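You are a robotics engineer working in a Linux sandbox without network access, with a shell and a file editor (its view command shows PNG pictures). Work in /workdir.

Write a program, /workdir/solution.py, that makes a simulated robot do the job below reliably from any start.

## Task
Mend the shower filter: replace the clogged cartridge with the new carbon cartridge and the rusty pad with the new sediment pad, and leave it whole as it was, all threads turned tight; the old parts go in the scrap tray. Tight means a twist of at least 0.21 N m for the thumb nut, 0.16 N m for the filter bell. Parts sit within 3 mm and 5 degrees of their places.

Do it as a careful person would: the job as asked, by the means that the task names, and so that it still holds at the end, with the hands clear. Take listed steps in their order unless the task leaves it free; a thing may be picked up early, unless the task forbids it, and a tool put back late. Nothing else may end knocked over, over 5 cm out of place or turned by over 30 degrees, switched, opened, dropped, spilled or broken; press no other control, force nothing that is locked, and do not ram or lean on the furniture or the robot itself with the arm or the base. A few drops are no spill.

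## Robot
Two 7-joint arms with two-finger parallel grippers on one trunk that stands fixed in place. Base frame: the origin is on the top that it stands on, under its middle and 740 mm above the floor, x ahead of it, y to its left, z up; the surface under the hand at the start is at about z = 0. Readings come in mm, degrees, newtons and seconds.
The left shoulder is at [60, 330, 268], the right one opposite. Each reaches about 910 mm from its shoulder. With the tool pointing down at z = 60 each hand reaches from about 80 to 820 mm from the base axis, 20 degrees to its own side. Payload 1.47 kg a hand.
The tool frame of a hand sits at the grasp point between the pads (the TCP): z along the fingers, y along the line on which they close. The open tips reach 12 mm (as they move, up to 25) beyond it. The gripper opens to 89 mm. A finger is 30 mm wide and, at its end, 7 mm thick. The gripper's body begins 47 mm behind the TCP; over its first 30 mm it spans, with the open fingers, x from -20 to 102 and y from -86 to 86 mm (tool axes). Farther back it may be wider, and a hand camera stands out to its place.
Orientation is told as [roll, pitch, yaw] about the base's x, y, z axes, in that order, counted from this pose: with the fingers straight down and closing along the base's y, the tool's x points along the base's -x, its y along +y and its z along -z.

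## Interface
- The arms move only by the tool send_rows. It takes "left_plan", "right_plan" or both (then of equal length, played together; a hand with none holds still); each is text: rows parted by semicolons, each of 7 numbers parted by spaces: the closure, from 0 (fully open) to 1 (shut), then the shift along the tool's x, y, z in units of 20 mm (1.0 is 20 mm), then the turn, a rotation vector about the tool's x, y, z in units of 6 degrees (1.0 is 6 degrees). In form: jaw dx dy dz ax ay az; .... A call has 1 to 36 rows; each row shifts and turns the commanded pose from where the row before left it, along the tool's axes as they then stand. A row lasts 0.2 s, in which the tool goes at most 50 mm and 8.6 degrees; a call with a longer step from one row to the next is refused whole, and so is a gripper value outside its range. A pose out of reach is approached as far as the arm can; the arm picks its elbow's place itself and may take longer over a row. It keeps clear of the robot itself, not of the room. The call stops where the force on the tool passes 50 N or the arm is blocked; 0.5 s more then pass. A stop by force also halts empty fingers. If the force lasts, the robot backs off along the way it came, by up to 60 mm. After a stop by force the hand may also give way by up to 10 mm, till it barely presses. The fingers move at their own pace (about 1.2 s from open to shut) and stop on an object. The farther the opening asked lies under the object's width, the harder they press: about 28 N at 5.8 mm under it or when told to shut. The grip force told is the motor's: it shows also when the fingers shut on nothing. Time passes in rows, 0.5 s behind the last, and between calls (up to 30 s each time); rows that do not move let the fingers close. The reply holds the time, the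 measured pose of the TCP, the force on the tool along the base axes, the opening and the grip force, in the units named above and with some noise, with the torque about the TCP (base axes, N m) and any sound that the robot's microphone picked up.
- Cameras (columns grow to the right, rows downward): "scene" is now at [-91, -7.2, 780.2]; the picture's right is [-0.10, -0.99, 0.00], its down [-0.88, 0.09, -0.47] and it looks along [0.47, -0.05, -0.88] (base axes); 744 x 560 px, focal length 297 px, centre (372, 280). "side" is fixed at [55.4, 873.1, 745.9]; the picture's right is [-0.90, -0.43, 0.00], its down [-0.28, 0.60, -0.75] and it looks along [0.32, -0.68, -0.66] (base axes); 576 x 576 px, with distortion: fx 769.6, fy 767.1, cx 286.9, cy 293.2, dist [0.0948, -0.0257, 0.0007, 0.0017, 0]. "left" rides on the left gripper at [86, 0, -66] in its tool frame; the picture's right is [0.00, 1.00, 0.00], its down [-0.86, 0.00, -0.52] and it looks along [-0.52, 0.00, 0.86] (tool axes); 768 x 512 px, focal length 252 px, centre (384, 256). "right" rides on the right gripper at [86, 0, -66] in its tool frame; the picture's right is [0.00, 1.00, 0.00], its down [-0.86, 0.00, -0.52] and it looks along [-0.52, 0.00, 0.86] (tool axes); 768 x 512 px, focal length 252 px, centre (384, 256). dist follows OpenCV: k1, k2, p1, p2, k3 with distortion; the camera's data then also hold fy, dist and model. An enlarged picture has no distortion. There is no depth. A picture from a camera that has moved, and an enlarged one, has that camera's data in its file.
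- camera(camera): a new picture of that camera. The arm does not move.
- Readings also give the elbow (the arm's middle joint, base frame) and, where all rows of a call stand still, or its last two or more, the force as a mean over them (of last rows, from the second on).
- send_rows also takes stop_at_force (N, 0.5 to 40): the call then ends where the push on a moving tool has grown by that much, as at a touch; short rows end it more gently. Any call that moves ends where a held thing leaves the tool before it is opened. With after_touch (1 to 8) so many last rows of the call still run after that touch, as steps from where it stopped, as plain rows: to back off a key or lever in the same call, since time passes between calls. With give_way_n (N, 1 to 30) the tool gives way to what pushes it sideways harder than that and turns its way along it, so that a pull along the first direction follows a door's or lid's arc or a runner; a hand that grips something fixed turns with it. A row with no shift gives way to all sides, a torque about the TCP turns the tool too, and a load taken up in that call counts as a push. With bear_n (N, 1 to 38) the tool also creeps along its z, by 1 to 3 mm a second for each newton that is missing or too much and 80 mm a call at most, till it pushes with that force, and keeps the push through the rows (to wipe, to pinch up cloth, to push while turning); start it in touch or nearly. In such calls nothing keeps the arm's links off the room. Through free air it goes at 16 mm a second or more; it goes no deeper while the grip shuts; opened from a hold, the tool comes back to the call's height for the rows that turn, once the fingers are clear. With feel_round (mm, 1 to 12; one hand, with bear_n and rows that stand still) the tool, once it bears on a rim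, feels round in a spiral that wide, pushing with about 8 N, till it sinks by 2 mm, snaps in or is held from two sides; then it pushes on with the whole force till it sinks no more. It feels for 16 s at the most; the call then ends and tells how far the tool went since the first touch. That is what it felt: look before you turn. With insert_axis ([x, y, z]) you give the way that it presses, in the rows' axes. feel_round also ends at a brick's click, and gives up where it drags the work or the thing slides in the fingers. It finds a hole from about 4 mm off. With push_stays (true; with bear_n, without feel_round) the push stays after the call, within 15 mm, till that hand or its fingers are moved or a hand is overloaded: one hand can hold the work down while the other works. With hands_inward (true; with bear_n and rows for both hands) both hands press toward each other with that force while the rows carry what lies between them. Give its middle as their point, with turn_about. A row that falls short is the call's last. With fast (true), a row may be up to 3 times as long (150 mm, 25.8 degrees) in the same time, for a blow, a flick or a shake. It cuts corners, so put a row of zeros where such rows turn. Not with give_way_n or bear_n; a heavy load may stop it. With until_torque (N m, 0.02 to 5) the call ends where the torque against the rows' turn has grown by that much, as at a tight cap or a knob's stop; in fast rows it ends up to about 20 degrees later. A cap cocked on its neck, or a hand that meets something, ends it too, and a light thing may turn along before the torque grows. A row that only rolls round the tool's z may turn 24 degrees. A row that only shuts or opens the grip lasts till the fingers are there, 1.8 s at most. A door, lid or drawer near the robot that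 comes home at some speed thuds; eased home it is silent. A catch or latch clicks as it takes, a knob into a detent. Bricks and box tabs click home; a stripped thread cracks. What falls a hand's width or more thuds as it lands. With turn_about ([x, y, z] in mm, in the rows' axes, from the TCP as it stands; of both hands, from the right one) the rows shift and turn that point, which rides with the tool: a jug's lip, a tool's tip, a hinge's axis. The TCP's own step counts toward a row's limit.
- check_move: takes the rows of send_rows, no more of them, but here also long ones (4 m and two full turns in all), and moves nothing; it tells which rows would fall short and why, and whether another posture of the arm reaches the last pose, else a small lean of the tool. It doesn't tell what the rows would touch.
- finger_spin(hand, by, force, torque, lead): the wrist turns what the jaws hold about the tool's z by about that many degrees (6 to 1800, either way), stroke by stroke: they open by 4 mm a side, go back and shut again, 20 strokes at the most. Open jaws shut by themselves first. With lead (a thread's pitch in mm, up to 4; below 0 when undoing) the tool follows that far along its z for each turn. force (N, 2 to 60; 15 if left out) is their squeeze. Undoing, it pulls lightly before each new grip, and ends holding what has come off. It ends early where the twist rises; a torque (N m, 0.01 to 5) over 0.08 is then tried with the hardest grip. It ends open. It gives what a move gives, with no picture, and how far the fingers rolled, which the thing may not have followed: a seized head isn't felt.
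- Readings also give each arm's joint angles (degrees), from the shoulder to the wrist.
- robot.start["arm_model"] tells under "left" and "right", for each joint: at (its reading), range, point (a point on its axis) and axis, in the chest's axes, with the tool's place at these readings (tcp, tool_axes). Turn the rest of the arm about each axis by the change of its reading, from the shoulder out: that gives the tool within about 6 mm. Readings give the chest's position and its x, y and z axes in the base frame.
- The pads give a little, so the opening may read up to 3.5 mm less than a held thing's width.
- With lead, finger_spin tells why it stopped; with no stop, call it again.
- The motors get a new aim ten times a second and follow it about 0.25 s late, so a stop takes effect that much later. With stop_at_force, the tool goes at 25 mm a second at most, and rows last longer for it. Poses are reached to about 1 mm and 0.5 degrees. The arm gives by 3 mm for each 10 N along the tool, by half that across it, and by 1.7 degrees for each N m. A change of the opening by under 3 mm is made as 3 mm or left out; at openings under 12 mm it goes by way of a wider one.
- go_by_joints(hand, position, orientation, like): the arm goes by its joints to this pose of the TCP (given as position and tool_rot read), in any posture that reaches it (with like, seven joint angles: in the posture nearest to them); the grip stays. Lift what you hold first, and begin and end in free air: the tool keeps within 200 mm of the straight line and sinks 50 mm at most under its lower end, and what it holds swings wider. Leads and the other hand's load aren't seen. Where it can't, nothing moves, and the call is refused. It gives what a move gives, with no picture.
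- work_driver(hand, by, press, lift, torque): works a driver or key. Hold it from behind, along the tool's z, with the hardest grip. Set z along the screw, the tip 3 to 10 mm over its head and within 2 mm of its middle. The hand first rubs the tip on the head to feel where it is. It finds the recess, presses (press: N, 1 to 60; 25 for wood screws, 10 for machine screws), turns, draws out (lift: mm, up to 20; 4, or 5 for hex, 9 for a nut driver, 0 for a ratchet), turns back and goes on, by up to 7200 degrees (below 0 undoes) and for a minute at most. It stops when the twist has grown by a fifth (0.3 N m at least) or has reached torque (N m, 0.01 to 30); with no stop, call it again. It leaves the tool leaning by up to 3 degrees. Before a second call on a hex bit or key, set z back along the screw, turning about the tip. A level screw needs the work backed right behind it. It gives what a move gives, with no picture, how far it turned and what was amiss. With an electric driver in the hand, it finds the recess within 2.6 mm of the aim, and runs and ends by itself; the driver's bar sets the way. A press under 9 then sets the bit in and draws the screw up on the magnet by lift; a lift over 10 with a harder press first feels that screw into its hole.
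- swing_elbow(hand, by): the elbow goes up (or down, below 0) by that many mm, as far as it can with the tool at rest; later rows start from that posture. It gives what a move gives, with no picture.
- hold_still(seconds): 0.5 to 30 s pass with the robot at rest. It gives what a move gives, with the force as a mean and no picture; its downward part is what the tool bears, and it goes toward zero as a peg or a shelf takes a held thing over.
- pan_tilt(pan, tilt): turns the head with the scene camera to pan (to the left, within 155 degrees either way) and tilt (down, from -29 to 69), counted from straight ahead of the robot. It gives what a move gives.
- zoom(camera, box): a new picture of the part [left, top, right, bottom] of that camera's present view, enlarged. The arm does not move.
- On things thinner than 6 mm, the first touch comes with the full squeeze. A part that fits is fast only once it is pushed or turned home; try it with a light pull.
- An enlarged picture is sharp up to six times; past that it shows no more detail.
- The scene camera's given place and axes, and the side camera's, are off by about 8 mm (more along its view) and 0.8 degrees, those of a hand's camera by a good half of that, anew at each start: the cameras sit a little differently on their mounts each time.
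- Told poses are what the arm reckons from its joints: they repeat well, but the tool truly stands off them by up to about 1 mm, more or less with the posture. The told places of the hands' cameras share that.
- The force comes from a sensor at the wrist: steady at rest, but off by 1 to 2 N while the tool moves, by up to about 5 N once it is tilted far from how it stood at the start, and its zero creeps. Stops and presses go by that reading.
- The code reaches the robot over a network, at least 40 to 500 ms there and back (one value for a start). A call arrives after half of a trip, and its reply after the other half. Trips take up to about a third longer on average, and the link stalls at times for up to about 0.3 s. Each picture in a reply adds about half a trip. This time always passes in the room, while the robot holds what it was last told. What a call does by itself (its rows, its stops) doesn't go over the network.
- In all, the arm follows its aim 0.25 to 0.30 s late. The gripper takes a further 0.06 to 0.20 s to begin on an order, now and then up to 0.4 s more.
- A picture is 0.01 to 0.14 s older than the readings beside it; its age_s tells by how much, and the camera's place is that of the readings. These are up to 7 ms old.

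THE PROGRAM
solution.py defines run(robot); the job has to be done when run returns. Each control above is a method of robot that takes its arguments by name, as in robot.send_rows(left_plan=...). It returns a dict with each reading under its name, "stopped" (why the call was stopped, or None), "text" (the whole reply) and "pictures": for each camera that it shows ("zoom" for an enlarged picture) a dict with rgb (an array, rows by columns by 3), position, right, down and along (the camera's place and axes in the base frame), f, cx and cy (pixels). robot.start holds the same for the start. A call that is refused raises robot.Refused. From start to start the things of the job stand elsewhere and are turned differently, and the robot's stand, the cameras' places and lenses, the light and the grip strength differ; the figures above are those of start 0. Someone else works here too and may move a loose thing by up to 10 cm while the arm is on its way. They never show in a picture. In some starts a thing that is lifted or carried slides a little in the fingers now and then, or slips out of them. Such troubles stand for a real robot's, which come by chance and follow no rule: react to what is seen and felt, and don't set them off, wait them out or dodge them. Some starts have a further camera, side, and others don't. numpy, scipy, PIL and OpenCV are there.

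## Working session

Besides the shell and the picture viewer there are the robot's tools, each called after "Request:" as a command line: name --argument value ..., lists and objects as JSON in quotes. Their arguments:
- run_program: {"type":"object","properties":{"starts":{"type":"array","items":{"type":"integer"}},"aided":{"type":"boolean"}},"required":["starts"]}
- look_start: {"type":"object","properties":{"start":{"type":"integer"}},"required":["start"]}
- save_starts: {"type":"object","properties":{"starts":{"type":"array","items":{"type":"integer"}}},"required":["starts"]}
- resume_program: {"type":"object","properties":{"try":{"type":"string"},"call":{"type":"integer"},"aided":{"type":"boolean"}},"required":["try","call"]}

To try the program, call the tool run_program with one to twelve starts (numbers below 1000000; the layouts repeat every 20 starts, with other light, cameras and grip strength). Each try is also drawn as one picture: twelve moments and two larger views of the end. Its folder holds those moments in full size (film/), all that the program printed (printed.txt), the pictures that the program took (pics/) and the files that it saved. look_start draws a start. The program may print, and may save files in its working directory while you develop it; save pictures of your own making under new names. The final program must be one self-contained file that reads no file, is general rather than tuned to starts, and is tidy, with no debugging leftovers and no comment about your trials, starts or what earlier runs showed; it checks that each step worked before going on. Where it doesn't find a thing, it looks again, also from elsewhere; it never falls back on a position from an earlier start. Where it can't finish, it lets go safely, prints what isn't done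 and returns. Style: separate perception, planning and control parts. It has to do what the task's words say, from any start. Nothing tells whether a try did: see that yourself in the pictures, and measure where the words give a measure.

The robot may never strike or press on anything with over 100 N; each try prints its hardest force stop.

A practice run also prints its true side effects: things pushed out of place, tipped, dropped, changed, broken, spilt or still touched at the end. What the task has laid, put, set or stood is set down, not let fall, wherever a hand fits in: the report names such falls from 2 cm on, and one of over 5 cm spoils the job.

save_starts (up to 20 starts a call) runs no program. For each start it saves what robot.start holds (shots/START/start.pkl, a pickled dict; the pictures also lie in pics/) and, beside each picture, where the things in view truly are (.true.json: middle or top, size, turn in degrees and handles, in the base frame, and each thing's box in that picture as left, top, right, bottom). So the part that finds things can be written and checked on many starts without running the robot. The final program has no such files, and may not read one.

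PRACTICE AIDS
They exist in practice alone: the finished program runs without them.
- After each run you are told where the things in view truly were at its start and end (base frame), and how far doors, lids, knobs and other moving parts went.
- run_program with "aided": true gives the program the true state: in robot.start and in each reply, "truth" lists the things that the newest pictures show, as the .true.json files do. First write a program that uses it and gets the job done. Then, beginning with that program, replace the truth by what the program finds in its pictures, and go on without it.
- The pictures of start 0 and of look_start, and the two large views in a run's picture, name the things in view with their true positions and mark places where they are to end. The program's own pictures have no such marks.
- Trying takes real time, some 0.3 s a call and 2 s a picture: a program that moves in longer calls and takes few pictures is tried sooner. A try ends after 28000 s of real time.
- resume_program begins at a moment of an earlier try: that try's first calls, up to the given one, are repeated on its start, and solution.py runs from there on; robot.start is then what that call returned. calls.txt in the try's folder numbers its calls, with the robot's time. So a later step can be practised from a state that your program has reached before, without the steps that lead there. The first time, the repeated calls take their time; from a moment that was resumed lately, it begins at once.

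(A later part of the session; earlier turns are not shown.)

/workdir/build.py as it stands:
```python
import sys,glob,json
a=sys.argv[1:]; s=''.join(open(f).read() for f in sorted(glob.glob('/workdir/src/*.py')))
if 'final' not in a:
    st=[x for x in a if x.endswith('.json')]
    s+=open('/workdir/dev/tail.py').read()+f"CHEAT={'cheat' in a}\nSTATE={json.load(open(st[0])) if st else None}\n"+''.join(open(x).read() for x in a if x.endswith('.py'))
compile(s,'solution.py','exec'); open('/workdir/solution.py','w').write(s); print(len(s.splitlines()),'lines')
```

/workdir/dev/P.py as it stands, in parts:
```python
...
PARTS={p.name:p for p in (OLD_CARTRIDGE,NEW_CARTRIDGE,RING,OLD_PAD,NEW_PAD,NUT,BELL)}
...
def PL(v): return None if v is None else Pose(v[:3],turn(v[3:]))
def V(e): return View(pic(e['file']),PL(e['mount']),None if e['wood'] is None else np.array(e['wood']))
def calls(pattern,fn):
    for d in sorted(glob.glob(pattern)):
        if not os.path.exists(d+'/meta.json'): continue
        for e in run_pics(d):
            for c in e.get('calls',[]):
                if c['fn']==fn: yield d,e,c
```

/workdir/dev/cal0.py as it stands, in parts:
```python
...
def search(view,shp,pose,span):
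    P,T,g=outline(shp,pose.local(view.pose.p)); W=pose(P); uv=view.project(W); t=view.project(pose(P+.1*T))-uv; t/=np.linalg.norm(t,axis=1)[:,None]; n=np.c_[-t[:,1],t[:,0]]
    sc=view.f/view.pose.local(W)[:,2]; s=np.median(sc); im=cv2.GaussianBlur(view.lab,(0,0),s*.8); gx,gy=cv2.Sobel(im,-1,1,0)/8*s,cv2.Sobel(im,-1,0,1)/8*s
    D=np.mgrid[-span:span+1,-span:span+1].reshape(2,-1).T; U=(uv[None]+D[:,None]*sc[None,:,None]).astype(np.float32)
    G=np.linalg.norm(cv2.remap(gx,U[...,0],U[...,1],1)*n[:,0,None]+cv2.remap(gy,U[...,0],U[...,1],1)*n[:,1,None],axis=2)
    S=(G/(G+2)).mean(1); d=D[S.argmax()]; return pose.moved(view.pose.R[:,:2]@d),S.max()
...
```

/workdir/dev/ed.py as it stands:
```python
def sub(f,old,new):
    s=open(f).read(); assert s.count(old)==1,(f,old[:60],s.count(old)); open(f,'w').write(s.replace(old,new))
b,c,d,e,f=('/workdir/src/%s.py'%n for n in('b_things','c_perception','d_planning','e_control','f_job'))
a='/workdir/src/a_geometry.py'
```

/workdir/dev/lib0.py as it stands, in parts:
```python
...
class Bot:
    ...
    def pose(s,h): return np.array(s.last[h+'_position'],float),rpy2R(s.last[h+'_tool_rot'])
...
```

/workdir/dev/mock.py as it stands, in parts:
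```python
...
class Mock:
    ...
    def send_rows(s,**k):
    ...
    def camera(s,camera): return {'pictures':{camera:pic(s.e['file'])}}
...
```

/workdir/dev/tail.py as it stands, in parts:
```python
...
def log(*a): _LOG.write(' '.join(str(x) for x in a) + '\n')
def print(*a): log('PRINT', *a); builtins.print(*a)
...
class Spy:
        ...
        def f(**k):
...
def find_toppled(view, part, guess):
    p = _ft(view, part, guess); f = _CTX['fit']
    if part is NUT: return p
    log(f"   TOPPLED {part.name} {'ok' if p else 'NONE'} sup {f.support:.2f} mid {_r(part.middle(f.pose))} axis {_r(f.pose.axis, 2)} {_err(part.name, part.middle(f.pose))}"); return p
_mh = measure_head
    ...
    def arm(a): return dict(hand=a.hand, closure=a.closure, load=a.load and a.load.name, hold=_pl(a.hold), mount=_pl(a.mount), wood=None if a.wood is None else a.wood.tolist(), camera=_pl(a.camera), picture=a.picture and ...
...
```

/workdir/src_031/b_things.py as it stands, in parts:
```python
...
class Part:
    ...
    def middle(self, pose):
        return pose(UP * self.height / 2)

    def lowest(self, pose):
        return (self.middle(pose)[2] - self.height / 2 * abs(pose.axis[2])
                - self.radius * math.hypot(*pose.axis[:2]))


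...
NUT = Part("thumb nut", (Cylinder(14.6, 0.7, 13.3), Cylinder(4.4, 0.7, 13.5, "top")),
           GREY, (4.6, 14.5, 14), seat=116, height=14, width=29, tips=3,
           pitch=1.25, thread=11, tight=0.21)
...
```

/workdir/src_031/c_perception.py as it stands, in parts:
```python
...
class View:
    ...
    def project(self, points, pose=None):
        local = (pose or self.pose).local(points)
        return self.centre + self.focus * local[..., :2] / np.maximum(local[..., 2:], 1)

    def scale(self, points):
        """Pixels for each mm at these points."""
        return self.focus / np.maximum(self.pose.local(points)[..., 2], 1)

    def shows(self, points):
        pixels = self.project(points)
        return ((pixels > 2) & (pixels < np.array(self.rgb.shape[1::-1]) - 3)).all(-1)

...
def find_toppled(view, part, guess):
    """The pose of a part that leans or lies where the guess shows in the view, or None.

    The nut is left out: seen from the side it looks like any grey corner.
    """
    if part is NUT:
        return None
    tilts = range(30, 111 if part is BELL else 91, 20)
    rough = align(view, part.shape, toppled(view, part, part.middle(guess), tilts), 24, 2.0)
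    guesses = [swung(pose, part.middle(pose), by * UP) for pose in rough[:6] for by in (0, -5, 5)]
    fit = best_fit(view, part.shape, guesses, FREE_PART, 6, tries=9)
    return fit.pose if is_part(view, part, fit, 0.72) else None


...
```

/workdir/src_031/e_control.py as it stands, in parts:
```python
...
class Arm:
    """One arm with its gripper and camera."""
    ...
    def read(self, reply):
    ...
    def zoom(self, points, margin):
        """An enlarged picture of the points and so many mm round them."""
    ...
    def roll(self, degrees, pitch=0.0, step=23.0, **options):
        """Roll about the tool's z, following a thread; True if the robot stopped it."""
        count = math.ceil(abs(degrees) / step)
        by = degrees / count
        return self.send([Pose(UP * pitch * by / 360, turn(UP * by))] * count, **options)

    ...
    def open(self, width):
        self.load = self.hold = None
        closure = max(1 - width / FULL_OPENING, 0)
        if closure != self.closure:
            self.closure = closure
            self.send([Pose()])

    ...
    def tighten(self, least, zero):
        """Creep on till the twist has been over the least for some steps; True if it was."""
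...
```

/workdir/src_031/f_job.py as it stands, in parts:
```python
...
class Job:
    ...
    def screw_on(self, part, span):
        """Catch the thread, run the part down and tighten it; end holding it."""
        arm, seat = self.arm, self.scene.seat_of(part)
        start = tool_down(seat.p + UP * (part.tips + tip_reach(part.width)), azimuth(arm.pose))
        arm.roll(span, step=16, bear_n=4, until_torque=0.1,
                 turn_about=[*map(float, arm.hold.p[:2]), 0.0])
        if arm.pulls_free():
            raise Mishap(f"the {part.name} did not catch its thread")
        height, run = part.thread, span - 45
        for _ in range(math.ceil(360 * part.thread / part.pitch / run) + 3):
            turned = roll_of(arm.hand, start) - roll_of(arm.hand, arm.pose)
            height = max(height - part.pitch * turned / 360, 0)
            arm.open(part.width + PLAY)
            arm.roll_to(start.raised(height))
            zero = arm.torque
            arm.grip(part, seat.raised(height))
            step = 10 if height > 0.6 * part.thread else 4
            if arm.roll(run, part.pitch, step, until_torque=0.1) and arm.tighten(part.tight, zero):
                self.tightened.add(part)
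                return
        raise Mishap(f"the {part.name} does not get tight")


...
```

```bash
cd /workdir && cat dev/yaw.py dev/tight.py; python dev/yaw.py runs/031_* runs/026_* | cut -c1-150; python dev/tight.py runs/031_* | cut -c1-190
```

```text
import sys,json,glob
for d in sys.argv[1:]:
    m=json.load(open(d+'/meta.json')); out=[]; last=None
    for e in m:
        T=e['truth'].get('filter head')
        if T:
            k=(T['centre'][0],T['centre'][1],T['yaw'])
            if last is None or abs(k[2]-last[2])>=2 or abs(k[0]-last[0])+abs(k[1]-last[1])>=3: out.append(f"{e['n']}[{len(e['stack'])}]:{k[0]:.0f},{k[1]:.0f},{k[2]:.0f}"); last=k
    print(d[-8:],' '.join(out))
import sys,re,glob
for d in sys.argv[1:]:
    out=[];cur=[]
    for l in open(d+'/log.txt'):
        m=re.match(r'(\d+) (\S+) t=.* Tz=(\S+) .*w=([0-9.]+)',l)
        if not m: continue
        if 'tighten' in m[2]: cur.append(m[3]); n=m[1]
        elif cur: out.append(f"@{n} w{float(m[4]):.0f} "+' '.join(cur).replace('0.','.')); cur=[]
    print(d[-8:],' | '.join(out))
start160 11[5]:205,23,-45
start161 11[5]:191,174,-110 115[4]:194,173,-103 211[3]:195,175,-88 500[3]:195,175,-96
start162 8[5]:171,-7,-84 210[3]:171,-6,-80 680[3]:171,-6,-83
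start163 9[5]:214,71,-71 215[3]:213,72,-62 566[3]:212,70,-70 640[5]:213,72,-73
start164 11[5]:145,-22,-72 202[3]:146,-20,-72
start165 9[5]:251,65,-115 118[4]:253,66,-107 512[3]:252,66,-118 578[5]:253,66,-124
start166 9[5]:227,20,-76 108[4]:227,20,-73 480[3]:228,21,-80 552[5]:227,21,-86
start167 9[5]:107,-114,-107 729[3]:107,-113,-119 802[5]:107,-112,-122
start168 8[5]:180,-46,-126 209[3]:181,-46,-124 537[3]:184,-46,-134 607[5]:186,-47,-140
start169 11[5]:230,128,-101 207[3]:230,127,-98 581[3]:230,127,-126 653[5]:227,130,-152
start142 10[5]:171,-7,-84 482[3]:170,-7,-87
start143 10[5]:214,71,-71 190[3]:214,72,-69 482[3]:213,72,-75 549[5]:212,71,-82
start144 9[5]:145,-22,-72 109[4]:146,-24,-66
start145 9[5]:251,65,-114 588[5]:253,65,-119
start146 10[5]:227,20,-76 111[4]:228,20,-74 197[3]:227,19,-68 491[3]:228,18,-77
start148 11[5]:180,-46,-126 196[3]:180,-46,-124 505[3]:181,-46,-135
start149 11[5]:230,128,-101 109[4]:229,126,-102 197[3]:229,126,-104 518[3]:228,127,-111
start150 10[5]:165,-15,-65 466[3]:165,-13,-68
start151 11[5]:179,179,-116 115[4]:177,180,-115 489[3]:175,180,-133 552[5]:178,179,-137
start153 11[5]:131,68,-86 198[3]:131,68,-82 517[3]:130,68,-93 590[5]:129,68,-98
start154 8[5]:238,82,-83 107[4]:239,83,-81 491[3]:240,82,-85 562[5]:240,82,-93
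start160 
start161 @496 w46 .09 .11 .16 .2 .19 .28 .36 .43 .48 .48 | @564 w50 .17 .2 .24 .28 .3 .31
start162 @676 w46 .12 .15 .18 .21 .28 .34 .4 .45 .46 | @754 w51 .15 .19 .21 .24 .28 .3
start163 @562 w46 .08 .09 .14 .11 .23 .27 .33 .4 .41 | @636 w51 .15 .18 .22 .25 .28
start164 
start165 @508 w46 .15 .18 .21 .21 .23 .36 .39 .49 .48 | @574 w51 .16 .19 .23 .25 .29 .3
start166 @476 w46 .16 .14 .21 .24 .29 .36 .34 .47 | @548 w50 .16 .2 .21 .27 .3 .31
start167 @713 w46 .11 .02 .02 .02 .03 .02 .01 .04 .02 -.01 .01 .02 .01 .02 -.03 .0 .14 .16 | @725 w46 .48 .51 .44 .36 .37 | @798 w51 .15 .18 .22 .25 .29 .29
start168 @533 w46 .1 .12 .18 .22 .2 .33 .39 .39 .46 .55 | @603 w51 .15 .17 .21 .25 .28 .32 .31
start169 @577 w45 .01 .1 .11 .06 .13 .06 .05 .09 .15 .3 .34 .42 .42 .38 | @649 w51 .18 .2 .23 .27 .28
```

```bash
cd /workdir
cat > dev/x_yaw.py <<'E'
# log where the head is after each call of the thread work
_send = Arm.send
def _watch(self, steps, **k):
    r = _send(self, steps, **k); names = [f.name for f in traceback.extract_stack()]
    if ('screw_on' in names or 'unscrew' in names) and 'settle' not in names:
        self.robot.r.camera(camera='scene'); rep = self.robot.r.camera(camera=self.hand) if False else None
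        t = [t for t in self.robot.r.zoom(camera='scene', box=[200, 150, 500, 400]).get('truth', []) if t['name'] == 'filter head']
        if t: log('      YAW', t[0]['centre'], t[0]['yaw'], t[0]['tilt'])
    return r
Arm.send = _watch
E
sed -i 's/        self.robot.r.camera(camera=.scene.); rep.*//; s/self.robot.r.zoom(camera=.scene., box=\[200, 150, 500, 400\])/self.robot.r.camera(camera=self.hand)/' dev/x_yaw.py; cat dev/x_yaw.py; python build.py runs/031_start169/state_474.json dev/x_yaw.py
```

```text
# log where the head is after each call of the thread work
_send = Arm.send
def _watch(self, steps, **k):
    r = _send(self, steps, **k); names = [f.name for f in traceback.extract_stack()]
    if ('screw_on' in names or 'unscrew' in names) and 'settle' not in names:

        t = [t for t in self.robot.r.camera(camera=self.hand).get('truth', []) if t['name'] == 'filter head']
        if t: log('      YAW', t[0]['centre'], t[0]['yaw'], t[0]['tilt'])
    return r
Arm.send = _watch
1848 lines
```

Request:
resume_program --try "031_start169" --call 474 --aided true

```text
start 169: the program ran to its end; ended at 918 s after 261 calls; force stops 0; side effects: none; picture: runs/032_start169/film.png
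truly, at the start (base frame, mm): filter head middle [230.0, 128.0, 64.0], turned -101.0 degrees; new carbon cartridge middle [256.0, 328.0, 29.0], turned 29.0 degrees; mineral ring middle [230.0, 128.0, 96.0], turned -101.0 degrees; new sediment pad middle [334.0, 214.0, 13.0], turned 102.0 degrees; thumb nut middle [230.0, 128.0, 123.0], turned -101.0 degrees; filter bell middle [230.0, 128.0, 102.0], turned -101.0 degrees; clogged cartridge middle [230.0, 128.0, 67.0], turned -101.0 degrees; rusty pad middle [230.0, 128.0, 110.0], turned -101.0 degrees; scrap top [288.0, -78.0, 4.0], turned -102.0 degrees; shower filter leaflet middle [497.0, 330.0, 133.0], turned -88.0 degrees; yellow t-shirt middle [470.0, 4.0, 28.0], its own corners (two of the hem, then the upper outer ends) [[407.0, 22.0, 2.0], [436.0, -65.0, 2.0], [466.0, -92.0, 1.0], [426.0, 86.0, 1.0]], the middle of its top edge [570.0, -17.0, 2.0], 20% lying open; spares board middle [290.0, 295.0, 4.0], turned -90.0 degrees; scrap tray middle [288.0, -78.0, 15.0], turned -102.0 degrees; folded blue t-shirt middle [467.0, -325.0, 31.0], turned -89.0 degrees; folded blue t-shirt middle [477.0, -320.0, 10.0], turned -91.0 degrees; iron heat dial middle [820.0, -25.0, 218.0], turned to 0.0 degrees (shut 0.0, open 270.0)
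truly, at the end (base frame, mm): filter head middle [229.0, 128.0, 64.0], turned -148.0 degrees; new carbon cartridge middle [229.0, 127.0, 67.0], turned -62.0 degrees; mineral ring middle [229.0, 128.0, 96.0], turned -148.0 degrees; new sediment pad middle [229.0, 127.0, 110.0], turned 29.0 degrees; thumb nut middle [229.0, 128.0, 123.0], turned 125.0 degrees; filter bell middle [229.0, 128.0, 102.0], turned -165.0 degrees; clogged cartridge middle [295.0, -45.0, 25.0], turned -138.0 degrees; rusty pad middle [278.0, -111.0, 10.0], turned -153.0 degrees; scrap top [288.0, -79.0, 4.0], turned -102.0 degrees; scrap tray middle [288.0, -79.0, 15.0], turned -102.0 degrees; yellow t-shirt middle [470.0, 4.0, 28.0], its own corners (two of the hem, then the upper outer ends) [[407.0, 22.0, 2.0], [436.0, -65.0, 2.0], [466.0, -92.0, 1.0], [426.0, 86.0, 1.0]], the middle of its top edge [570.0, -17.0, 2.0], 20% lying open
truly, parts that move: iron heat dial turns from 0 (shut) to 270 (open) degrees: 0 at the start, 0 to 0 on the way, 0 at the end
The filter is mended and the old parts are in the scrap tray.
```

```bash
cd /workdir && ls runs | tail -3 && python - <<'E'
import re
last=None; prev=''
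for l in open('runs/032_start169/log.txt'):
    if 'YAW' in l:
        y=l.split(']')[1].split()
        if y[0]!=last: print(re.sub(r' t=.*? F=',' F=',prev.strip())[-95:], '->', l.strip())
        last=y[0]
    else: prev=l
E
```

```text
031_start168
031_start169
032_start169
35 deliver/fit/screw_on/roll/_watch F=[-0.6,-0.3,4.2] Tz=0.02 j7=-77 w=29.4/28 -> YAW [230.0, 127.0, 64.0] -98.0 0
43 deliver/fit/screw_on/roll/_watch F=[-2.4,-1.1,0.3] Tz=0.03 j7=-36 w=29.4/28 -> YAW [230.0, 128.0, 64.0] -99.0 1
49 deliver/fit/screw_on/roll/_watch F=[2.8,2.1,0.2] Tz=-0.01 j7=-35 w=29.4/28 -> YAW [230.0, 128.0, 64.0] -100.0 0
50 deliver/fit/screw_on/open/_watch F=[0.1,-0.8,0.2] Tz=-0.01 j7=-35 w=45.4/0 -> YAW [231.0, 128.0, 64.0] -101.0 0
56 deliver/fit/screw_on/roll/_watch F=[3.0,0.0,0.0] Tz=0.01 j7=-35 w=29.4/28 -> YAW [231.0, 127.0, 64.0] -102.0 0
63 deliver/fit/screw_on/roll/_watch F=[-3.9,-2.1,0.0] Tz=0.02 j7=-35 w=29.4/28 -> YAW [229.0, 128.0, 65.0] -106.0 1
70 deliver/fit/screw_on/roll/_watch F=[1.1,-2.1,0.3] Tz=0.03 j7=-35 w=29.1/28 -> YAW [231.0, 126.0, 64.0] -114.0 1
76 deliver/fit/screw_on/roll/_watch F=[-6.3,-3.8,2.4] Tz=0.01 j7=-35 w=28.8/26 -> YAW [228.0, 129.0, 65.0] -121.0 1
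81 deliver/fit/screw_on/roll/_watch F=[1.1,-1.5,-2.7] Tz=0.03 j7=-36 w=27.5/26 -> YAW [231.0, 128.0, 64.0] -127.0 0
89 deliver/fit/screw_on/roll/_watch F=[3.3,-0.6,0.4] Tz=0.03 j7=-35 w=27.5/25 -> YAW [230.0, 126.0, 64.0] -130.0 0
33 (left hand): the torque grew by the amount asked; the commanded pose is now the measured one -> YAW [229.0, 128.0, 64.0] -133.0 0
145 deliver/fit/screw_on/roll/_watch F=[-3.6,-1.9,1.0] Tz=0.03 j7=-74 w=33.6/28 -> YAW [228.0, 129.0, 64.0] -134.0 0
158 deliver/fit/screw_on/roll/_watch F=[0.0,-1.4,-5.2] Tz=-0.01 j7=-33 w=33.6/28 -> YAW [230.0, 129.0, 65.0] -139.0 0
165 deliver/fit/screw_on/roll/_watch F=[1.7,-0.3,-0.8] Tz=-0.02 j7=-33 w=33.6/28 -> YAW [229.0, 130.0, 64.0] -143.0 0
35 (left hand): the torque grew by the amount asked; the commanded pose is now the measured one -> YAW [229.0, 128.0, 64.0] -148.0 0
```

```bash
cd /workdir && python - <<'E'
exec(open('dev/ed.py').read())
sub(f,'''            if arm.roll(run, part.pitch, step, until_torque=0.1) and arm.tighten(part.tight, zero):
''','''            seated = arm.roll(run, step=step, until_torque=0.1, bear_n=4, give_way_n=1)
            if seated and arm.tighten(part.tight, zero):
''')
E
python build.py runs/031_start169/state_474.json dev/x_yaw.py
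cat > dev/yawlog.py <<'E'
import re,sys
last=None; prev=''
for l in open(sys.argv[1]+'/log.txt'):
    if 'YAW' in l:
        y=l.split(']')[1].split()
        if y[0]!=last or '-a' in sys.argv and '/roll/' in prev and 'roll_to' not in prev: print(re.sub(r'deliver/fit/|/_watch| j7=\S+|: the torque.*','',prev.strip())[:135], '->', l.strip()[4:])
        last=y[0]
    else: prev=l
E
```

```text
1849 lines
```

Request:
resume_program --try "031_start169" --call 474 --aided true

```text
start 169: the program ran to its end; ended at 911 s after 262 calls; force stops 0; side effects: none; picture: runs/033_start169/film.png
truly, at the start (base frame, mm): filter head middle [230.0, 128.0, 64.0], turned -101.0 degrees; new carbon cartridge middle [256.0, 328.0, 29.0], turned 29.0 degrees; mineral ring middle [230.0, 128.0, 96.0], turned -101.0 degrees; new sediment pad middle [334.0, 214.0, 13.0], turned 102.0 degrees; thumb nut middle [230.0, 128.0, 123.0], turned -101.0 degrees; filter bell middle [230.0, 128.0, 102.0], turned -101.0 degrees; clogged cartridge middle [230.0, 128.0, 67.0], turned -101.0 degrees; rusty pad middle [230.0, 128.0, 110.0], turned -101.0 degrees; scrap top [288.0, -78.0, 4.0], turned -102.0 degrees; shower filter leaflet middle [497.0, 330.0, 133.0], turned -88.0 degrees; yellow t-shirt middle [470.0, 4.0, 28.0], its own corners (two of the hem, then the upper outer ends) [[407.0, 22.0, 2.0], [436.0, -65.0, 2.0], [466.0, -92.0, 1.0], [426.0, 86.0, 1.0]], the middle of its top edge [570.0, -17.0, 2.0], 20% lying open; spares board middle [290.0, 295.0, 4.0], turned -90.0 degrees; scrap tray middle [288.0, -78.0, 15.0], turned -102.0 degrees; folded blue t-shirt middle [467.0, -325.0, 31.0], turned -89.0 degrees; folded blue t-shirt middle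 [477.0, -320.0, 10.0], turned -91.0 degrees; iron heat dial middle [820.0, -25.0, 218.0], turned to 0.0 degrees (shut 0.0, open 270.0)
truly, at the end (base frame, mm): filter head middle [230.0, 128.0, 64.0], turned -98.0 degrees; new carbon cartridge middle [231.0, 128.0, 67.0], turned -12.0 degrees; mineral ring middle [230.0, 128.0, 96.0], turned -98.0 degrees; new sediment pad middle [230.0, 127.0, 110.0], turned 78.0 degrees; thumb nut middle [230.0, 128.0, 123.0], turned 145.0 degrees; filter bell middle [230.0, 128.0, 102.0], turned -152.0 degrees; clogged cartridge middle [295.0, -45.0, 25.0], turned -138.0 degrees; rusty pad middle [278.0, -111.0, 10.0], turned -153.0 degrees; scrap top [288.0, -79.0, 4.0], turned -102.0 degrees; scrap tray middle [288.0, -79.0, 15.0], turned -102.0 degrees; yellow t-shirt middle [470.0, 4.0, 28.0], its own corners (two of the hem, then the upper outer ends) [[407.0, 22.0, 2.0], [436.0, -65.0, 2.0], [466.0, -92.0, 1.0], [426.0, 86.0, 1.0]], the middle of its top edge [570.0, -17.0, 2.0], 20% lying open
truly, parts that move: iron heat dial turns from 0 (shut) to 270 (open) degrees: 0 at the start, 0 to 0 on the way, 0 at the end
The filter is mended and the old parts are in the scrap tray.
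```

```bash
cd /workdir && python dev/yawlog.py runs/033_start169 -a | grep -v tighten; python dev/tight.py runs/033_start169
```

```text
33 screw_on/roll t=589.4 l p=[230.4,127.8,150.2] r=[0.1,-0.1,-0.5] F=[-0.2,-0.1,1.1] Tz=0.0 w=29.4/28 -> [230.0, 127.0, 64.0] -98.0 0
41 screw_on/roll t=607.2 l p=[230.6,127.7,152.2] r=[0.1,0.2,44.4] F=[-0.8,-0.2,4.2] Tz=0.03 w=29.4/27 -> [230.0, 127.0, 64.0] -98.0 0
48 screw_on/roll t=623.2 l p=[230.8,127.5,151.3] r=[0.3,0.3,44.6] F=[0.2,0.3,4.3] Tz=0.02 w=29.4/28 -> [230.0, 127.0, 64.0] -98.0 0
53 screw_on/roll t=637.2 l p=[230.6,127.6,151.0] r=[-0.2,0.3,44.3] F=[-0.8,-0.1,3.9] Tz=0.01 w=29.1/27 -> [230.0, 127.0, 64.0] -98.0 0
60 screw_on/roll t=652.1 l p=[230.9,127.6,149.6] r=[0.4,0.1,44.3] F=[-0.8,-0.4,4.6] Tz=0.03 w=29.1/28 -> [230.0, 127.0, 64.0] -99.0 0
67 screw_on/roll t=668.5 l p=[230.4,127.3,148.8] r=[0.4,0.3,44.5] F=[-0.9,-0.8,4.4] Tz=0.03 w=29.1/27 -> [230.0, 127.0, 64.0] -99.0 0
74 screw_on/roll t=691.8 l p=[231.0,127.9,148.8] r=[0.2,0.1,44.5] F=[0.2,-0.2,3.9] Tz=0.02 w=28.8/27 -> [230.0, 127.0, 64.0] -99.0 0
80 screw_on/roll t=713.6 l p=[230.3,127.5,147.2] r=[0.1,0.1,44.4] F=[0.1,0.0,3.8] Tz=0.02 w=28.2/26 -> [230.0, 127.0, 64.0] -99.0 0
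88 screw_on/roll t=740.5 l p=[230.7,127.9,147.1] r=[-0.2,-0.7,44.4] F=[0.0,0.8,3.8] Tz=0.02 w=27.5/25 -> [230.0, 127.0, 64.0] -99.0 0
95 screw_on/roll t=759.2 l p=[230.7,127.1,146.2] r=[-0.4,-0.2,149.6] F=[-0.2,-0.2,2.3] Tz=-0.06 w=27.5/25 STOP stopped in row 31 (left  -> [230.0, 127.0, 64.0] -99.0 0
143 screw_on/roll t=817.3 l p=[231.2,128.2,181.8] r=[0.2,0.1,-5.0] F=[0.3,-2.8,1.2] Tz=0.02 w=33.6/28 -> [230.0, 128.0, 64.0] -98.0 0
151 screw_on/roll t=833.7 l p=[230.6,128.2,179.6] r=[-0.1,-0.1,40.0] F=[-0.1,-0.4,4.3] Tz=0.03 w=33.6/28 -> [230.0, 128.0, 64.0] -98.0 0
159 screw_on/roll t=855.6 l p=[230.3,127.8,178.5] r=[-0.2,-0.2,39.6] F=[0.2,-0.9,3.8] Tz=0.02 w=33.6/28 -> [230.0, 128.0, 64.0] -98.0 0
166 screw_on/roll t=876.6 l p=[230.9,128.1,175.9] r=[0.1,-0.1,39.7] F=[0.8,-0.3,3.7] Tz=0.03 w=33.6/28 -> [230.0, 128.0, 64.0] -98.0 0
171 screw_on/roll t=890.4 l p=[230.5,128.5,175.8] r=[0.2,0.0,150.0] F=[1.1,-1.0,0.6] Tz=-0.15 w=33.6/28 STOP stopped in row 30 (left ha -> [230.0, 128.0, 64.0] -98.0 0
start169 @105 w46 -.01 .12 .13 .17 .02 .35 .38 .43 .52 .53 | @177 w51 .15 .18 .22 .25 .29 .28
```

```bash
cd /workdir && cat > solution.py <<'E'
def run(robot):
    c = 1 - 39 / 89
    def show(tag, r): print(tag, r['t'], r['left_position'], r['left_tool_rot'], r['left_contact_force'], r['left_grip_width'], r['stopped'], [(k, v) for k, v in r.items() if not k.startswith(('left_', 'right_', 'chest', 'head')) and k not in ('t', 'text', 'pictures', 'truth', 'stopped', 'arm_model')])
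    def truth():
        print([(t['name'][:8], t['centre'], t['yaw'], t['tilt']) for t in robot.camera(camera='left')['truth'] if t['name'] in ('filter head', 'new sediment pad', 'new carbon cartridge')])
    show('start', robot.start); truth()
    show('feel', robot.send_rows(left_plan=';'.join([f'{c} 0 0 0 0 0 0'] * 2), bear_n=8, feel_round=3)); truth()
E
```

```text
(no output)
```

Request:
resume_program --try "031_start163" --call 402 --aided true

```text
start 163: the program ran to its end; ended at 665 s after 3 calls; force stops 0; side effects: sf pad is still touched; picture: runs/034_start163/film.png
truly, at the start (base frame, mm): filter head middle [214.0, 71.0, 64.0], turned -71.0 degrees; new carbon cartridge middle [230.0, 350.0, 26.0], turned -110.0 degrees; mineral ring middle [214.0, 71.0, 96.0], turned -71.0 degrees; new sediment pad middle [311.0, 276.0, 14.0], turned -57.0 degrees; thumb nut middle [214.0, 71.0, 123.0], turned -71.0 degrees; filter bell middle [214.0, 71.0, 102.0], turned -71.0 degrees; clogged cartridge middle [214.0, 71.0, 67.0], turned -71.0 degrees; rusty pad middle [214.0, 71.0, 110.0], turned -71.0 degrees; scrap top [285.0, -95.0, 4.0], turned -90.0 degrees; shower filter leaflet middle [467.0, 351.0, 133.0], turned -91.0 degrees; yellow t-shirt middle [470.0, 4.0, 28.0], its own corners (two of the hem, then the upper outer ends) [[407.0, 22.0, 2.0], [436.0, -65.0, 2.0], [466.0, -92.0, 1.0], [426.0, 86.0, 1.0]], the middle of its top edge [570.0, -17.0, 2.0], 20% lying open; spares board middle [290.0, 291.0, 4.0], turned -92.0 degrees; scrap tray middle [285.0, -95.0, 15.0], turned -90.0 degrees; folded blue t-shirt middle [467.0, -325.0, 31.0], turned -89.0 degrees; folded blue t-shirt middle [477.0, -320.0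, 10.0], turned -91.0 degrees; iron heat dial middle [820.0, -25.0, 218.0], turned to 0.0 degrees (shut 0.0, open 270.0)
truly, at the end (base frame, mm): filter head middle [213.0, 72.0, 64.0], turned -61.0 degrees; new carbon cartridge middle [214.0, 72.0, 67.0], turned -171.0 degrees; mineral ring middle [213.0, 72.0, 96.0], turned -63.0 degrees; new sediment pad middle [213.0, 72.0, 111.0], turned -79.0 degrees; thumb nut middle [290.0, 169.0, 7.0], turned 42.0 degrees; filter bell middle [259.0, -290.0, 66.0], turned 85.0 degrees; clogged cartridge middle [287.0, -60.0, 25.0], turned -80.0 degrees; rusty pad middle [288.0, -133.0, 10.0], turned -57.0 degrees; scrap top [285.0, -95.0, 4.0], turned -90.0 degrees; scrap tray middle [285.0, -95.0, 15.0], turned -90.0 degrees; spares board middle [290.0, 291.0, 4.0], turned -92.0 degrees; yellow t-shirt middle [470.0, 4.0, 28.0], its own corners (two of the hem, then the upper outer ends) [[407.0, 22.0, 2.0], [436.0, -65.0, 2.0], [466.0, -92.0, 1.0], [426.0, 86.0, 1.0]], the middle of its top edge [570.0, -17.0, 2.0], 20% lying open; shower filter leaflet middle [467.0, 351.0, 133.0], turned -91.0 degrees
truly, parts that move: iron heat dial turns from 0 (shut) to 270 (open) degrees: 0 at the start, 0 to 0 on the way, 0 at the end
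start 657.4 [215.0, 72.6, 136.9] [-0.1, -0.4, 99.8] [-0.4, 0.7, -0.1] 48.0 stopped in row 6 (left hand): the force on the tool changed by as much as was asked; the commanded pose now lies on the row's line, as far along as the tool got [("left joints allow a turn about the tool's z of", [200.0, -250.0]), ('stopped in row 6 (left hand)', "the force on the tool changed by as much as was asked; the commanded pose now lies on the row's line, as far along as the tool got")]
[('filter h', [213.0, 72.0, 64.0], -62.0, 0), ('new carb', [214.0, 72.0, 67.0], -171.0, 0), ('new sedi', [214.0, 72.0, 118.0], -78.0, 0)]
feel 664.2 [213.1, 73.2, 129.7] [-0.9, 0.9, 99.8] [4.5, 0.6, -0.7] 48.0 stopped in row 2 (left hand): it sank and bears again, or is held from two sides; the commanded pose is now the measured one [("left joints allow a turn about the tool's z of", [200.0, -250.0]), ('the left tool went since the first touch', [-1.9, 0.4, 0.8]), ('stopped in row 2 (left hand)', 'it sank and bears again, or is held from two sides; the commanded pose is now the measured one')]
[('filter h', [213.0, 72.0, 64.0], -61.0, 0), ('new carb', [214.0, 72.0, 67.0], -171.0, 0), ('new sedi', [213.0, 72.0, 111.0], -79.0, 1)]
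```

Request:
resume_program --try "031_start164" --call 366 --aided true

```text
start 164: the program ran to its end; ended at 514 s after 3 calls; force stops 0; side effects: sf carbon is still touched; picture: runs/035_start164/film.png
truly, at the start (base frame, mm): filter head middle [145.0, -22.0, 64.0], turned -72.0 degrees; new carbon cartridge middle [250.0, 227.0, 26.0], turned -108.0 degrees; mineral ring middle [145.0, -22.0, 96.0], turned -72.0 degrees; new sediment pad middle [174.0, 147.0, 14.0], turned -97.0 degrees; thumb nut middle [145.0, -22.0, 123.0], turned -72.0 degrees; filter bell middle [145.0, -22.0, 102.0], turned -72.0 degrees; clogged cartridge middle [145.0, -22.0, 67.0], turned -72.0 degrees; rusty pad middle [145.0, -22.0, 110.0], turned -72.0 degrees; scrap top [201.0, -207.0, 4.0], turned -92.0 degrees; iron heat dial middle [720.0, -125.0, 218.0], turned to 0.0 degrees (shut 0.0, open 270.0); iron middle [720.0, -140.0, 215.0], turned 90.0 degrees; folded blue t-shirt middle [367.0, -425.0, 31.0], turned -89.0 degrees; folded blue t-shirt middle [377.0, -421.0, 10.0], turned -91.0 degrees; yellow t-shirt middle [370.0, -96.0, 28.0], its own corners (two of the hem, then the upper outer ends) [[307.0, -78.0, 2.0], [336.0, -165.0, 2.0], [366.0, -192.0, 1.0], [326.0, -14.0, 1.0]], the middle of its top edge [470.0, -117.0, 2.0], 20% lying open; scrap tray middle [201.0, -207.0, 15.0], turned -92.0 degrees; shower filter leaflet middle [405.0, 339.0, 133.0], turned -94.0 degrees
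truly, at the end (base frame, mm): filter head middle [139.0, -17.0, 64.0], turned -72.0 degrees; new carbon cartridge middle [139.0, -17.0, 67.0], turned -70.0 degrees; mineral ring middle [419.0, 50.0, 8.0], turned -54.0 degrees; new sediment pad middle [174.0, 147.0, 14.0], turned -97.0 degrees; thumb nut middle [329.0, -260.0, 7.0], turned -37.0 degrees; filter bell middle [240.0, 52.0, 66.0], turned -162.0 degrees; clogged cartridge middle [198.0, -246.0, 25.0], turned -51.0 degrees; rusty pad middle [199.0, -175.0, 10.0], turned -55.0 degrees; scrap top [201.0, -207.0, 4.0], turned -92.0 degrees; scrap tray middle [201.0, -207.0, 15.0], turned -92.0 degrees; spares board middle [195.0, 185.0, 4.0], turned -86.0 degrees; yellow t-shirt middle [370.0, -96.0, 28.0], its own corners (two of the hem, then the upper outer ends) [[307.0, -78.0, 2.0], [336.0, -165.0, 2.0], [366.0, -192.0, 1.0], [326.0, -14.0, 1.0]], the middle of its top edge [470.0, -117.0, 2.0], 20% lying open; shower filter leaflet middle [408.0, 338.0, 133.0], turned -94.0 degrees
truly, parts that move: iron heat dial turns from 0 (shut) to 270 (open) degrees: 0 at the start, 0 to 0 on the way, 0 at the end
start 497.3 [145.8, -21.7, 101.4] [-0.2, 0.4, 70.1] [0.7, 0.6, -0.8] 48.6 stopped in row 17 (left hand): the force on the tool changed by as much as was asked; the commanded pose now lies on the row's line, as far along as the tool got [("left joints allow a turn about the tool's z of", [130.0, -260.0]), ('stopped in row 17 (left hand)', "the force on the tool changed by as much as was asked; the commanded pose now lies on the row's line, as far along as the tool got")]
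[('filter h', [146.0, -20.0, 64.0], -72.0, 0), ('new carb', [146.0, -21.0, 79.0], -68.0, 0), ('new sedi', [174.0, 147.0, 14.0], -97.0, 0)]
feel 513.5 [139.3, -17.9, 87.7] [-0.1, 0.9, 70.9] [-4.7, -3.3, 7.4] 48.3 None [("left joints allow a turn about the tool's z of", [130.0, -260.0]), ('the left tool went since the first touch', [-6.8, 4.2, -1.8])]
[('filter h', [139.0, -17.0, 64.0], -72.0, 0), ('new carb', [139.0, -17.0, 67.0], -70.0, 0), ('new sedi', [174.0, 147.0, 14.0], -97.0, 0)]
```

```bash
cd /workdir && cat > dev/hues.py <<'E'
import re,glob,sys,collections,numpy as np
T=collections.defaultdict(list); F=[]
for f in sorted(x for p in sys.argv[1:] for x in glob.glob(p+'/log.txt')):
    for l in open(f):
        m=re.search(r'PART (.*?) ok sup (\S+) foot (\S+) .* tilt (\S+) col (\S+) err (\S+) Ttilt (\d+)(.*)',l)
        if not m or 'old' in m[8]: continue
        e=np.linalg.norm(eval(m[6])); row=[float(m[2])]+eval(m[5])
        if e<8: T[m[1]].append(row)
        elif e>15: F.append((f[5:17],m[1],row,m[3],m[4],round(e)))
for k,v in T.items():
    v=np.array(v); print(k,len(v),'| '.join(str(np.round(np.percentile(v[:,i],[0,1,50,99,100]),2).tolist()) for i in range(4)))
print(len(F)); [print(*x) for x in F[:40]]
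E
python dev/hues.py 'runs/01[48]_*' 'runs/02[046]_*' 'runs/03[01]_*'; cat dev/x_drop.py; sed -n 1,40p dev/data.py
```

```text
new carbon cartridge 358 [0.77, 0.84, 0.95, 0.99, 1.0]| [-0.57, -0.54, -0.46, -0.24, -0.21]| [0.4, 0.42, 0.6, 0.69, 0.7]| [-1.42, -1.35, -0.54, -0.02, 0.14]
new sediment pad 353 [0.85, 0.87, 0.99, 1.0, 1.0]| [-0.17, -0.12, -0.09, -0.07, -0.07]| [0.09, 0.1, 0.14, 0.19, 0.23]| [-0.47, -0.37, 0.21, 0.5, 0.54]
filter bell 497 [0.6, 0.65, 0.88, 0.95, 0.98]| [-0.11, -0.1, -0.08, -0.05, 0.0]| [0.02, 0.07, 0.13, 0.16, 0.18]| [-0.66, -0.55, 0.06, 0.38, 0.43]
thumb nut 377 [0.8, 0.82, 0.99, 1.0, 1.0]| [-0.12, -0.12, -0.09, -0.07, -0.06]| [0.08, 0.09, 0.15, 0.17, 0.18]| [-1.43, -1.29, -0.37, 0.13, 0.18]
rusty pad 275 [0.85, 0.85, 0.97, 1.0, 1.0]| [0.23, 0.24, 0.38, 0.51, 0.53]| [-0.49, -0.47, -0.42, -0.29, -0.29]| [-1.29, -1.13, -0.49, -0.01, 0.04]
mineral ring 353 [0.85, 0.88, 0.96, 1.0, 1.0]| [-0.78, -0.76, -0.7, -0.28, -0.21]| [0.06, 0.08, 0.12, 0.15, 0.16]| [-0.89, -0.81, -0.24, 0.17, 0.23]
clogged cartridge 266 [0.62, 0.75, 0.91, 0.99, 1.0]| [0.01, 0.01, 0.07, 0.1, 0.1]| [-0.21, -0.2, -0.16, -0.06, -0.06]| [-1.38, -1.32, -0.64, -0.07, -0.02]
8
020_start102 filter bell [0.63, 0.01, 0.08, -0.04] [191.5,14.7,39.6] 12.9 550
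024_start138 filter bell [0.69, -0.08, 0.16, 0.2] [280.5,93.9,-11.3] 5.6 318
031_start160 thumb nut [0.61, -0.09, 0.07, -1.17] [226.9,23.1,0.4] 0.0 68
031_start160 thumb nut [0.67, -0.09, 0.08, -1.18] [226.0,21.0,-2.0] 14.9 69
031_start160 thumb nut [0.6, -0.08, 0.13, -1.4] [219.0,23.9,5.0] 12.2 69
031_start164 mineral ring [0.78, -0.09, 0.15, -0.13] [144.4,-21.5,76.3] 0.0 294
031_start164 mineral ring [0.81, -0.1, 0.16, 0.04] [142.9,-19.6,76.4] 7.5 294
031_start164 mineral ring [0.82, -0.1, 0.15, -0.03] [142.8,-19.4,76.1] 7.8 293
# forced slip-outs: once for each step
MODE = 'low'
_done = set()
def _drop(arm, why):
    log('PRINT FORCED DROP', why, arm.load.name, _r(arm.pose.p)); k = {f'{arm.hand}_plan': None}
    for j in (1 - (arm.load.width + 14) / 89, 1.0):
        r = arm.robot.send_rows(**{f'{arm.hand}_plan': f'{j:.3f} 0 0 0 0 0 0'})
    arm.send([Pose()])
def _due(arm):
    key = len(_CTX['job'].to_do)
    if arm.load and key not in _done: _done.add(key); return True
_rise, _feel, _move = Arm.rise, Arm.feel_to, Arm.move
def rise(s, h):
    if MODE == 'low' and _due(s): s.move(s.pose.raised(30)); _drop(s, 'rise')
    return _rise(s, h)
def feel_to(s, end, **k):
    if MODE == 'low' and k.get('force') == 8 and _due(s): _feel(s, s.pose.raised(30), **k); _drop(s, 'stem')
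    return _feel(s, end, **k)
def move(s, end):
    if MODE == 'high' and s.load and flat_distance(s.pose.p, end.p) > 70 and _due(s):
        ps = path(s.hand, s.pose, end); _move(s, ps[int(len(ps) * 0.6)]); _drop(s, 'carry')
    return _move(s, end)
Arm.rise, Arm.feel_to, Arm.move = rise, feel_to, move
import json,glob,os,numpy as np
from PIL import Image
def pic(f):
    d=json.load(open(f[:-4]+'.json')); d['rgb']=np.array(Image.open(f).convert('RGB')); d['file']=f; return d
def run_pics(folder):
    m=json.load(open(folder+'/meta.json')); fs=[f for f in sorted(glob.glob(folder+"/pics/*.png"),key=lambda f:int(os.path.basename(f).split("_")[0])) if not os.path.basename(f).startswith('000') and 'scene' not in f]
    for e,f in zip(m,fs): e['file']=f
    return [e for e in m if 'file' in e]
def proj(p,X):
    d=np.array(X,float)-p['position']
    return np.stack([p['cx']+p['f']*(d@p['right'])/(d@p['along']),p['cy']+p['f']*(d@p['down'])/(d@p['along'])],-1)
```

```bash
cd /workdir && python - <<'E'
exec(open('dev/ed.py').read())
sub(c,'''    """The pose of a part that leans or lies where the guess shows in the view, or None.

    The nut is left out: seen from the side it looks like any grey corner.
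    """
    if part is NUT:
        return None
''','''    """The pose of a part that leans or lies where the guess shows in the view, or None."""
''')
s=open('dev/tail.py').read().replace("    if part is NUT: return p\n",""); open('dev/tail.py','w').write(s)
E
cat > dev/t_nut.py <<'E'
exec(open('/workdir/dev/P.py').read())
from multiprocessing import Pool
name=os.environ.get('P','thumb nut'); part=PARTS[name]
_bf=best_fit; last={}
def best_fit(*a,**k):
    last['f']=_bf(*a,**k); return last['f']
def one(a):
    d,e,c=a; T=e['truth'].get(name); v=V(e); g=PL(c['guess']); p=find_toppled(v,part,g); f=last['f']; m=part.middle(f.pose)
    err=round(float(np.linalg.norm(m-T['centre'])),1) if T else 999
    near=T and v.shows(np.array(T['centre'])) and np.linalg.norm(v.project(np.array(T['centre']))-v.project(part.middle(g)))/v.scale(g.p)<26
    return d[-12:],e['n'],bool(near),bool(p),round(f.support,2),err,np.round(m).tolist(),round(f.pose.tilt),round(part.lowest(f.pose))
L=[x for pat in sys.argv[1:] for x in calls(pat,'part') if x[2]['part']==name and 'load' not in x[1]['tag'] and (x[2]['out'] is None or 'search' in x[1]['tag'] and x[1]['truth'].get(name,{}).get('tilt',0)>20)]
cv2.setNumThreads(1)
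with Pool(2) as P_: R=P_.map(one,L,chunksize=4)
print(len(R)); print('near'); [print(*r[:2],*r[3:]) for r in R if r[2]]
print('others'); [print(*r[:2],*r[3:]) for r in sorted((r for r in R if not r[2]),key=lambda r:-r[4])[:14]]
E
python dev/t_nut.py 'runs/031_*' 'runs/02[46]_*'
```

```text
130
near
031_start160 405 True 0.92 5.0 [229.0, 90.0, 19.0] 89 4
031_start160 418 True 0.82 5.0 [232.0, 91.0, 19.0] 89 4
031_start160 422 True 0.84 4.1 [232.0, 91.0, 18.0] 87 3
031_start160 492 True 0.94 5.1 [229.0, 90.0, 19.0] 89 4
031_start160 494 True 0.92 5.5 [229.0, 90.0, 19.0] 89 4
031_start160 508 True 0.9 8.7 [231.0, 95.0, 22.0] 90 7
031_start160 521 True 0.94 4.3 [232.0, 90.0, 18.0] 89 3
031_start160 527 True 0.96 4.1 [232.0, 90.0, 18.0] 89 3
031_start160 545 True 0.84 5.0 [230.0, 90.0, 19.0] 89 4
031_start160 546 True 0.93 3.5 [230.0, 91.0, 17.0] 89 3
031_start160 562 True 0.8 4.8 [232.0, 91.0, 19.0] 86 4
031_start160 566 True 0.85 5.2 [232.0, 91.0, 19.0] 87 4
031_start160 592 True 0.94 5.0 [229.0, 90.0, 19.0] 89 4
031_start160 623 True 0.86 3.8 [230.0, 91.0, 18.0] 89 3
031_start160 636 True 0.8 6.0 [233.0, 91.0, 20.0] 90 5
031_start160 670 False 0.59 29.6 [237.0, 62.0, 13.0] 54 -3
031_start160 690 True 0.97 5.7 [229.0, 90.0, 19.0] 89 4
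031_start160 707 True 0.92 7.6 [230.0, 94.0, 21.0] 90 6
031_start160 717 True 0.93 3.9 [232.0, 91.0, 18.0] 89 3
031_start160 723 True 0.96 4.0 [232.0, 91.0, 18.0] 89 3
others
031_start160 523 True 0.9 288.4 [-34.0, -23.0, 16.0] 86 1
031_start160 637 True 0.9 259.4 [-20.0, 24.0, 15.0] 86 0
031_start160 668 True 0.88 271.5 [-30.0, 18.0, 16.0] 48 1
031_start160 403 True 0.85 106.8 [188.0, -7.0, 15.0] 87 0
031_start160 590 True 0.85 99.5 [215.0, -7.0, 11.0] 90 -4
031_start160 718 True 0.85 326.2 [-2.0, 320.0, 15.0] 90 0
031_start160 543 True 0.83 105.7 [187.0, -5.0, 16.0] 87 1
031_start160 635 True 0.83 228.4 [21.0, 2.0, 14.0] 56 -2
031_start160 716 True 0.82 39.9 [227.0, 51.0, 11.0] 89 -3
031_start160 511 False 0.81 361.5 [510.0, -139.0, 14.0] 45 -1
031_start160 621 True 0.81 98.9 [207.0, -5.0, 13.0] 88 -2
031_start160 559 True 0.8 60.4 [247.0, 33.0, 13.0] 84 -2
031_start160 591 True 0.8 108.0 [189.0, -8.0, 18.0] 86 3
031_start160 687 False 0.8 99.6 [219.0, -8.0, 9.0] 90 -5
```

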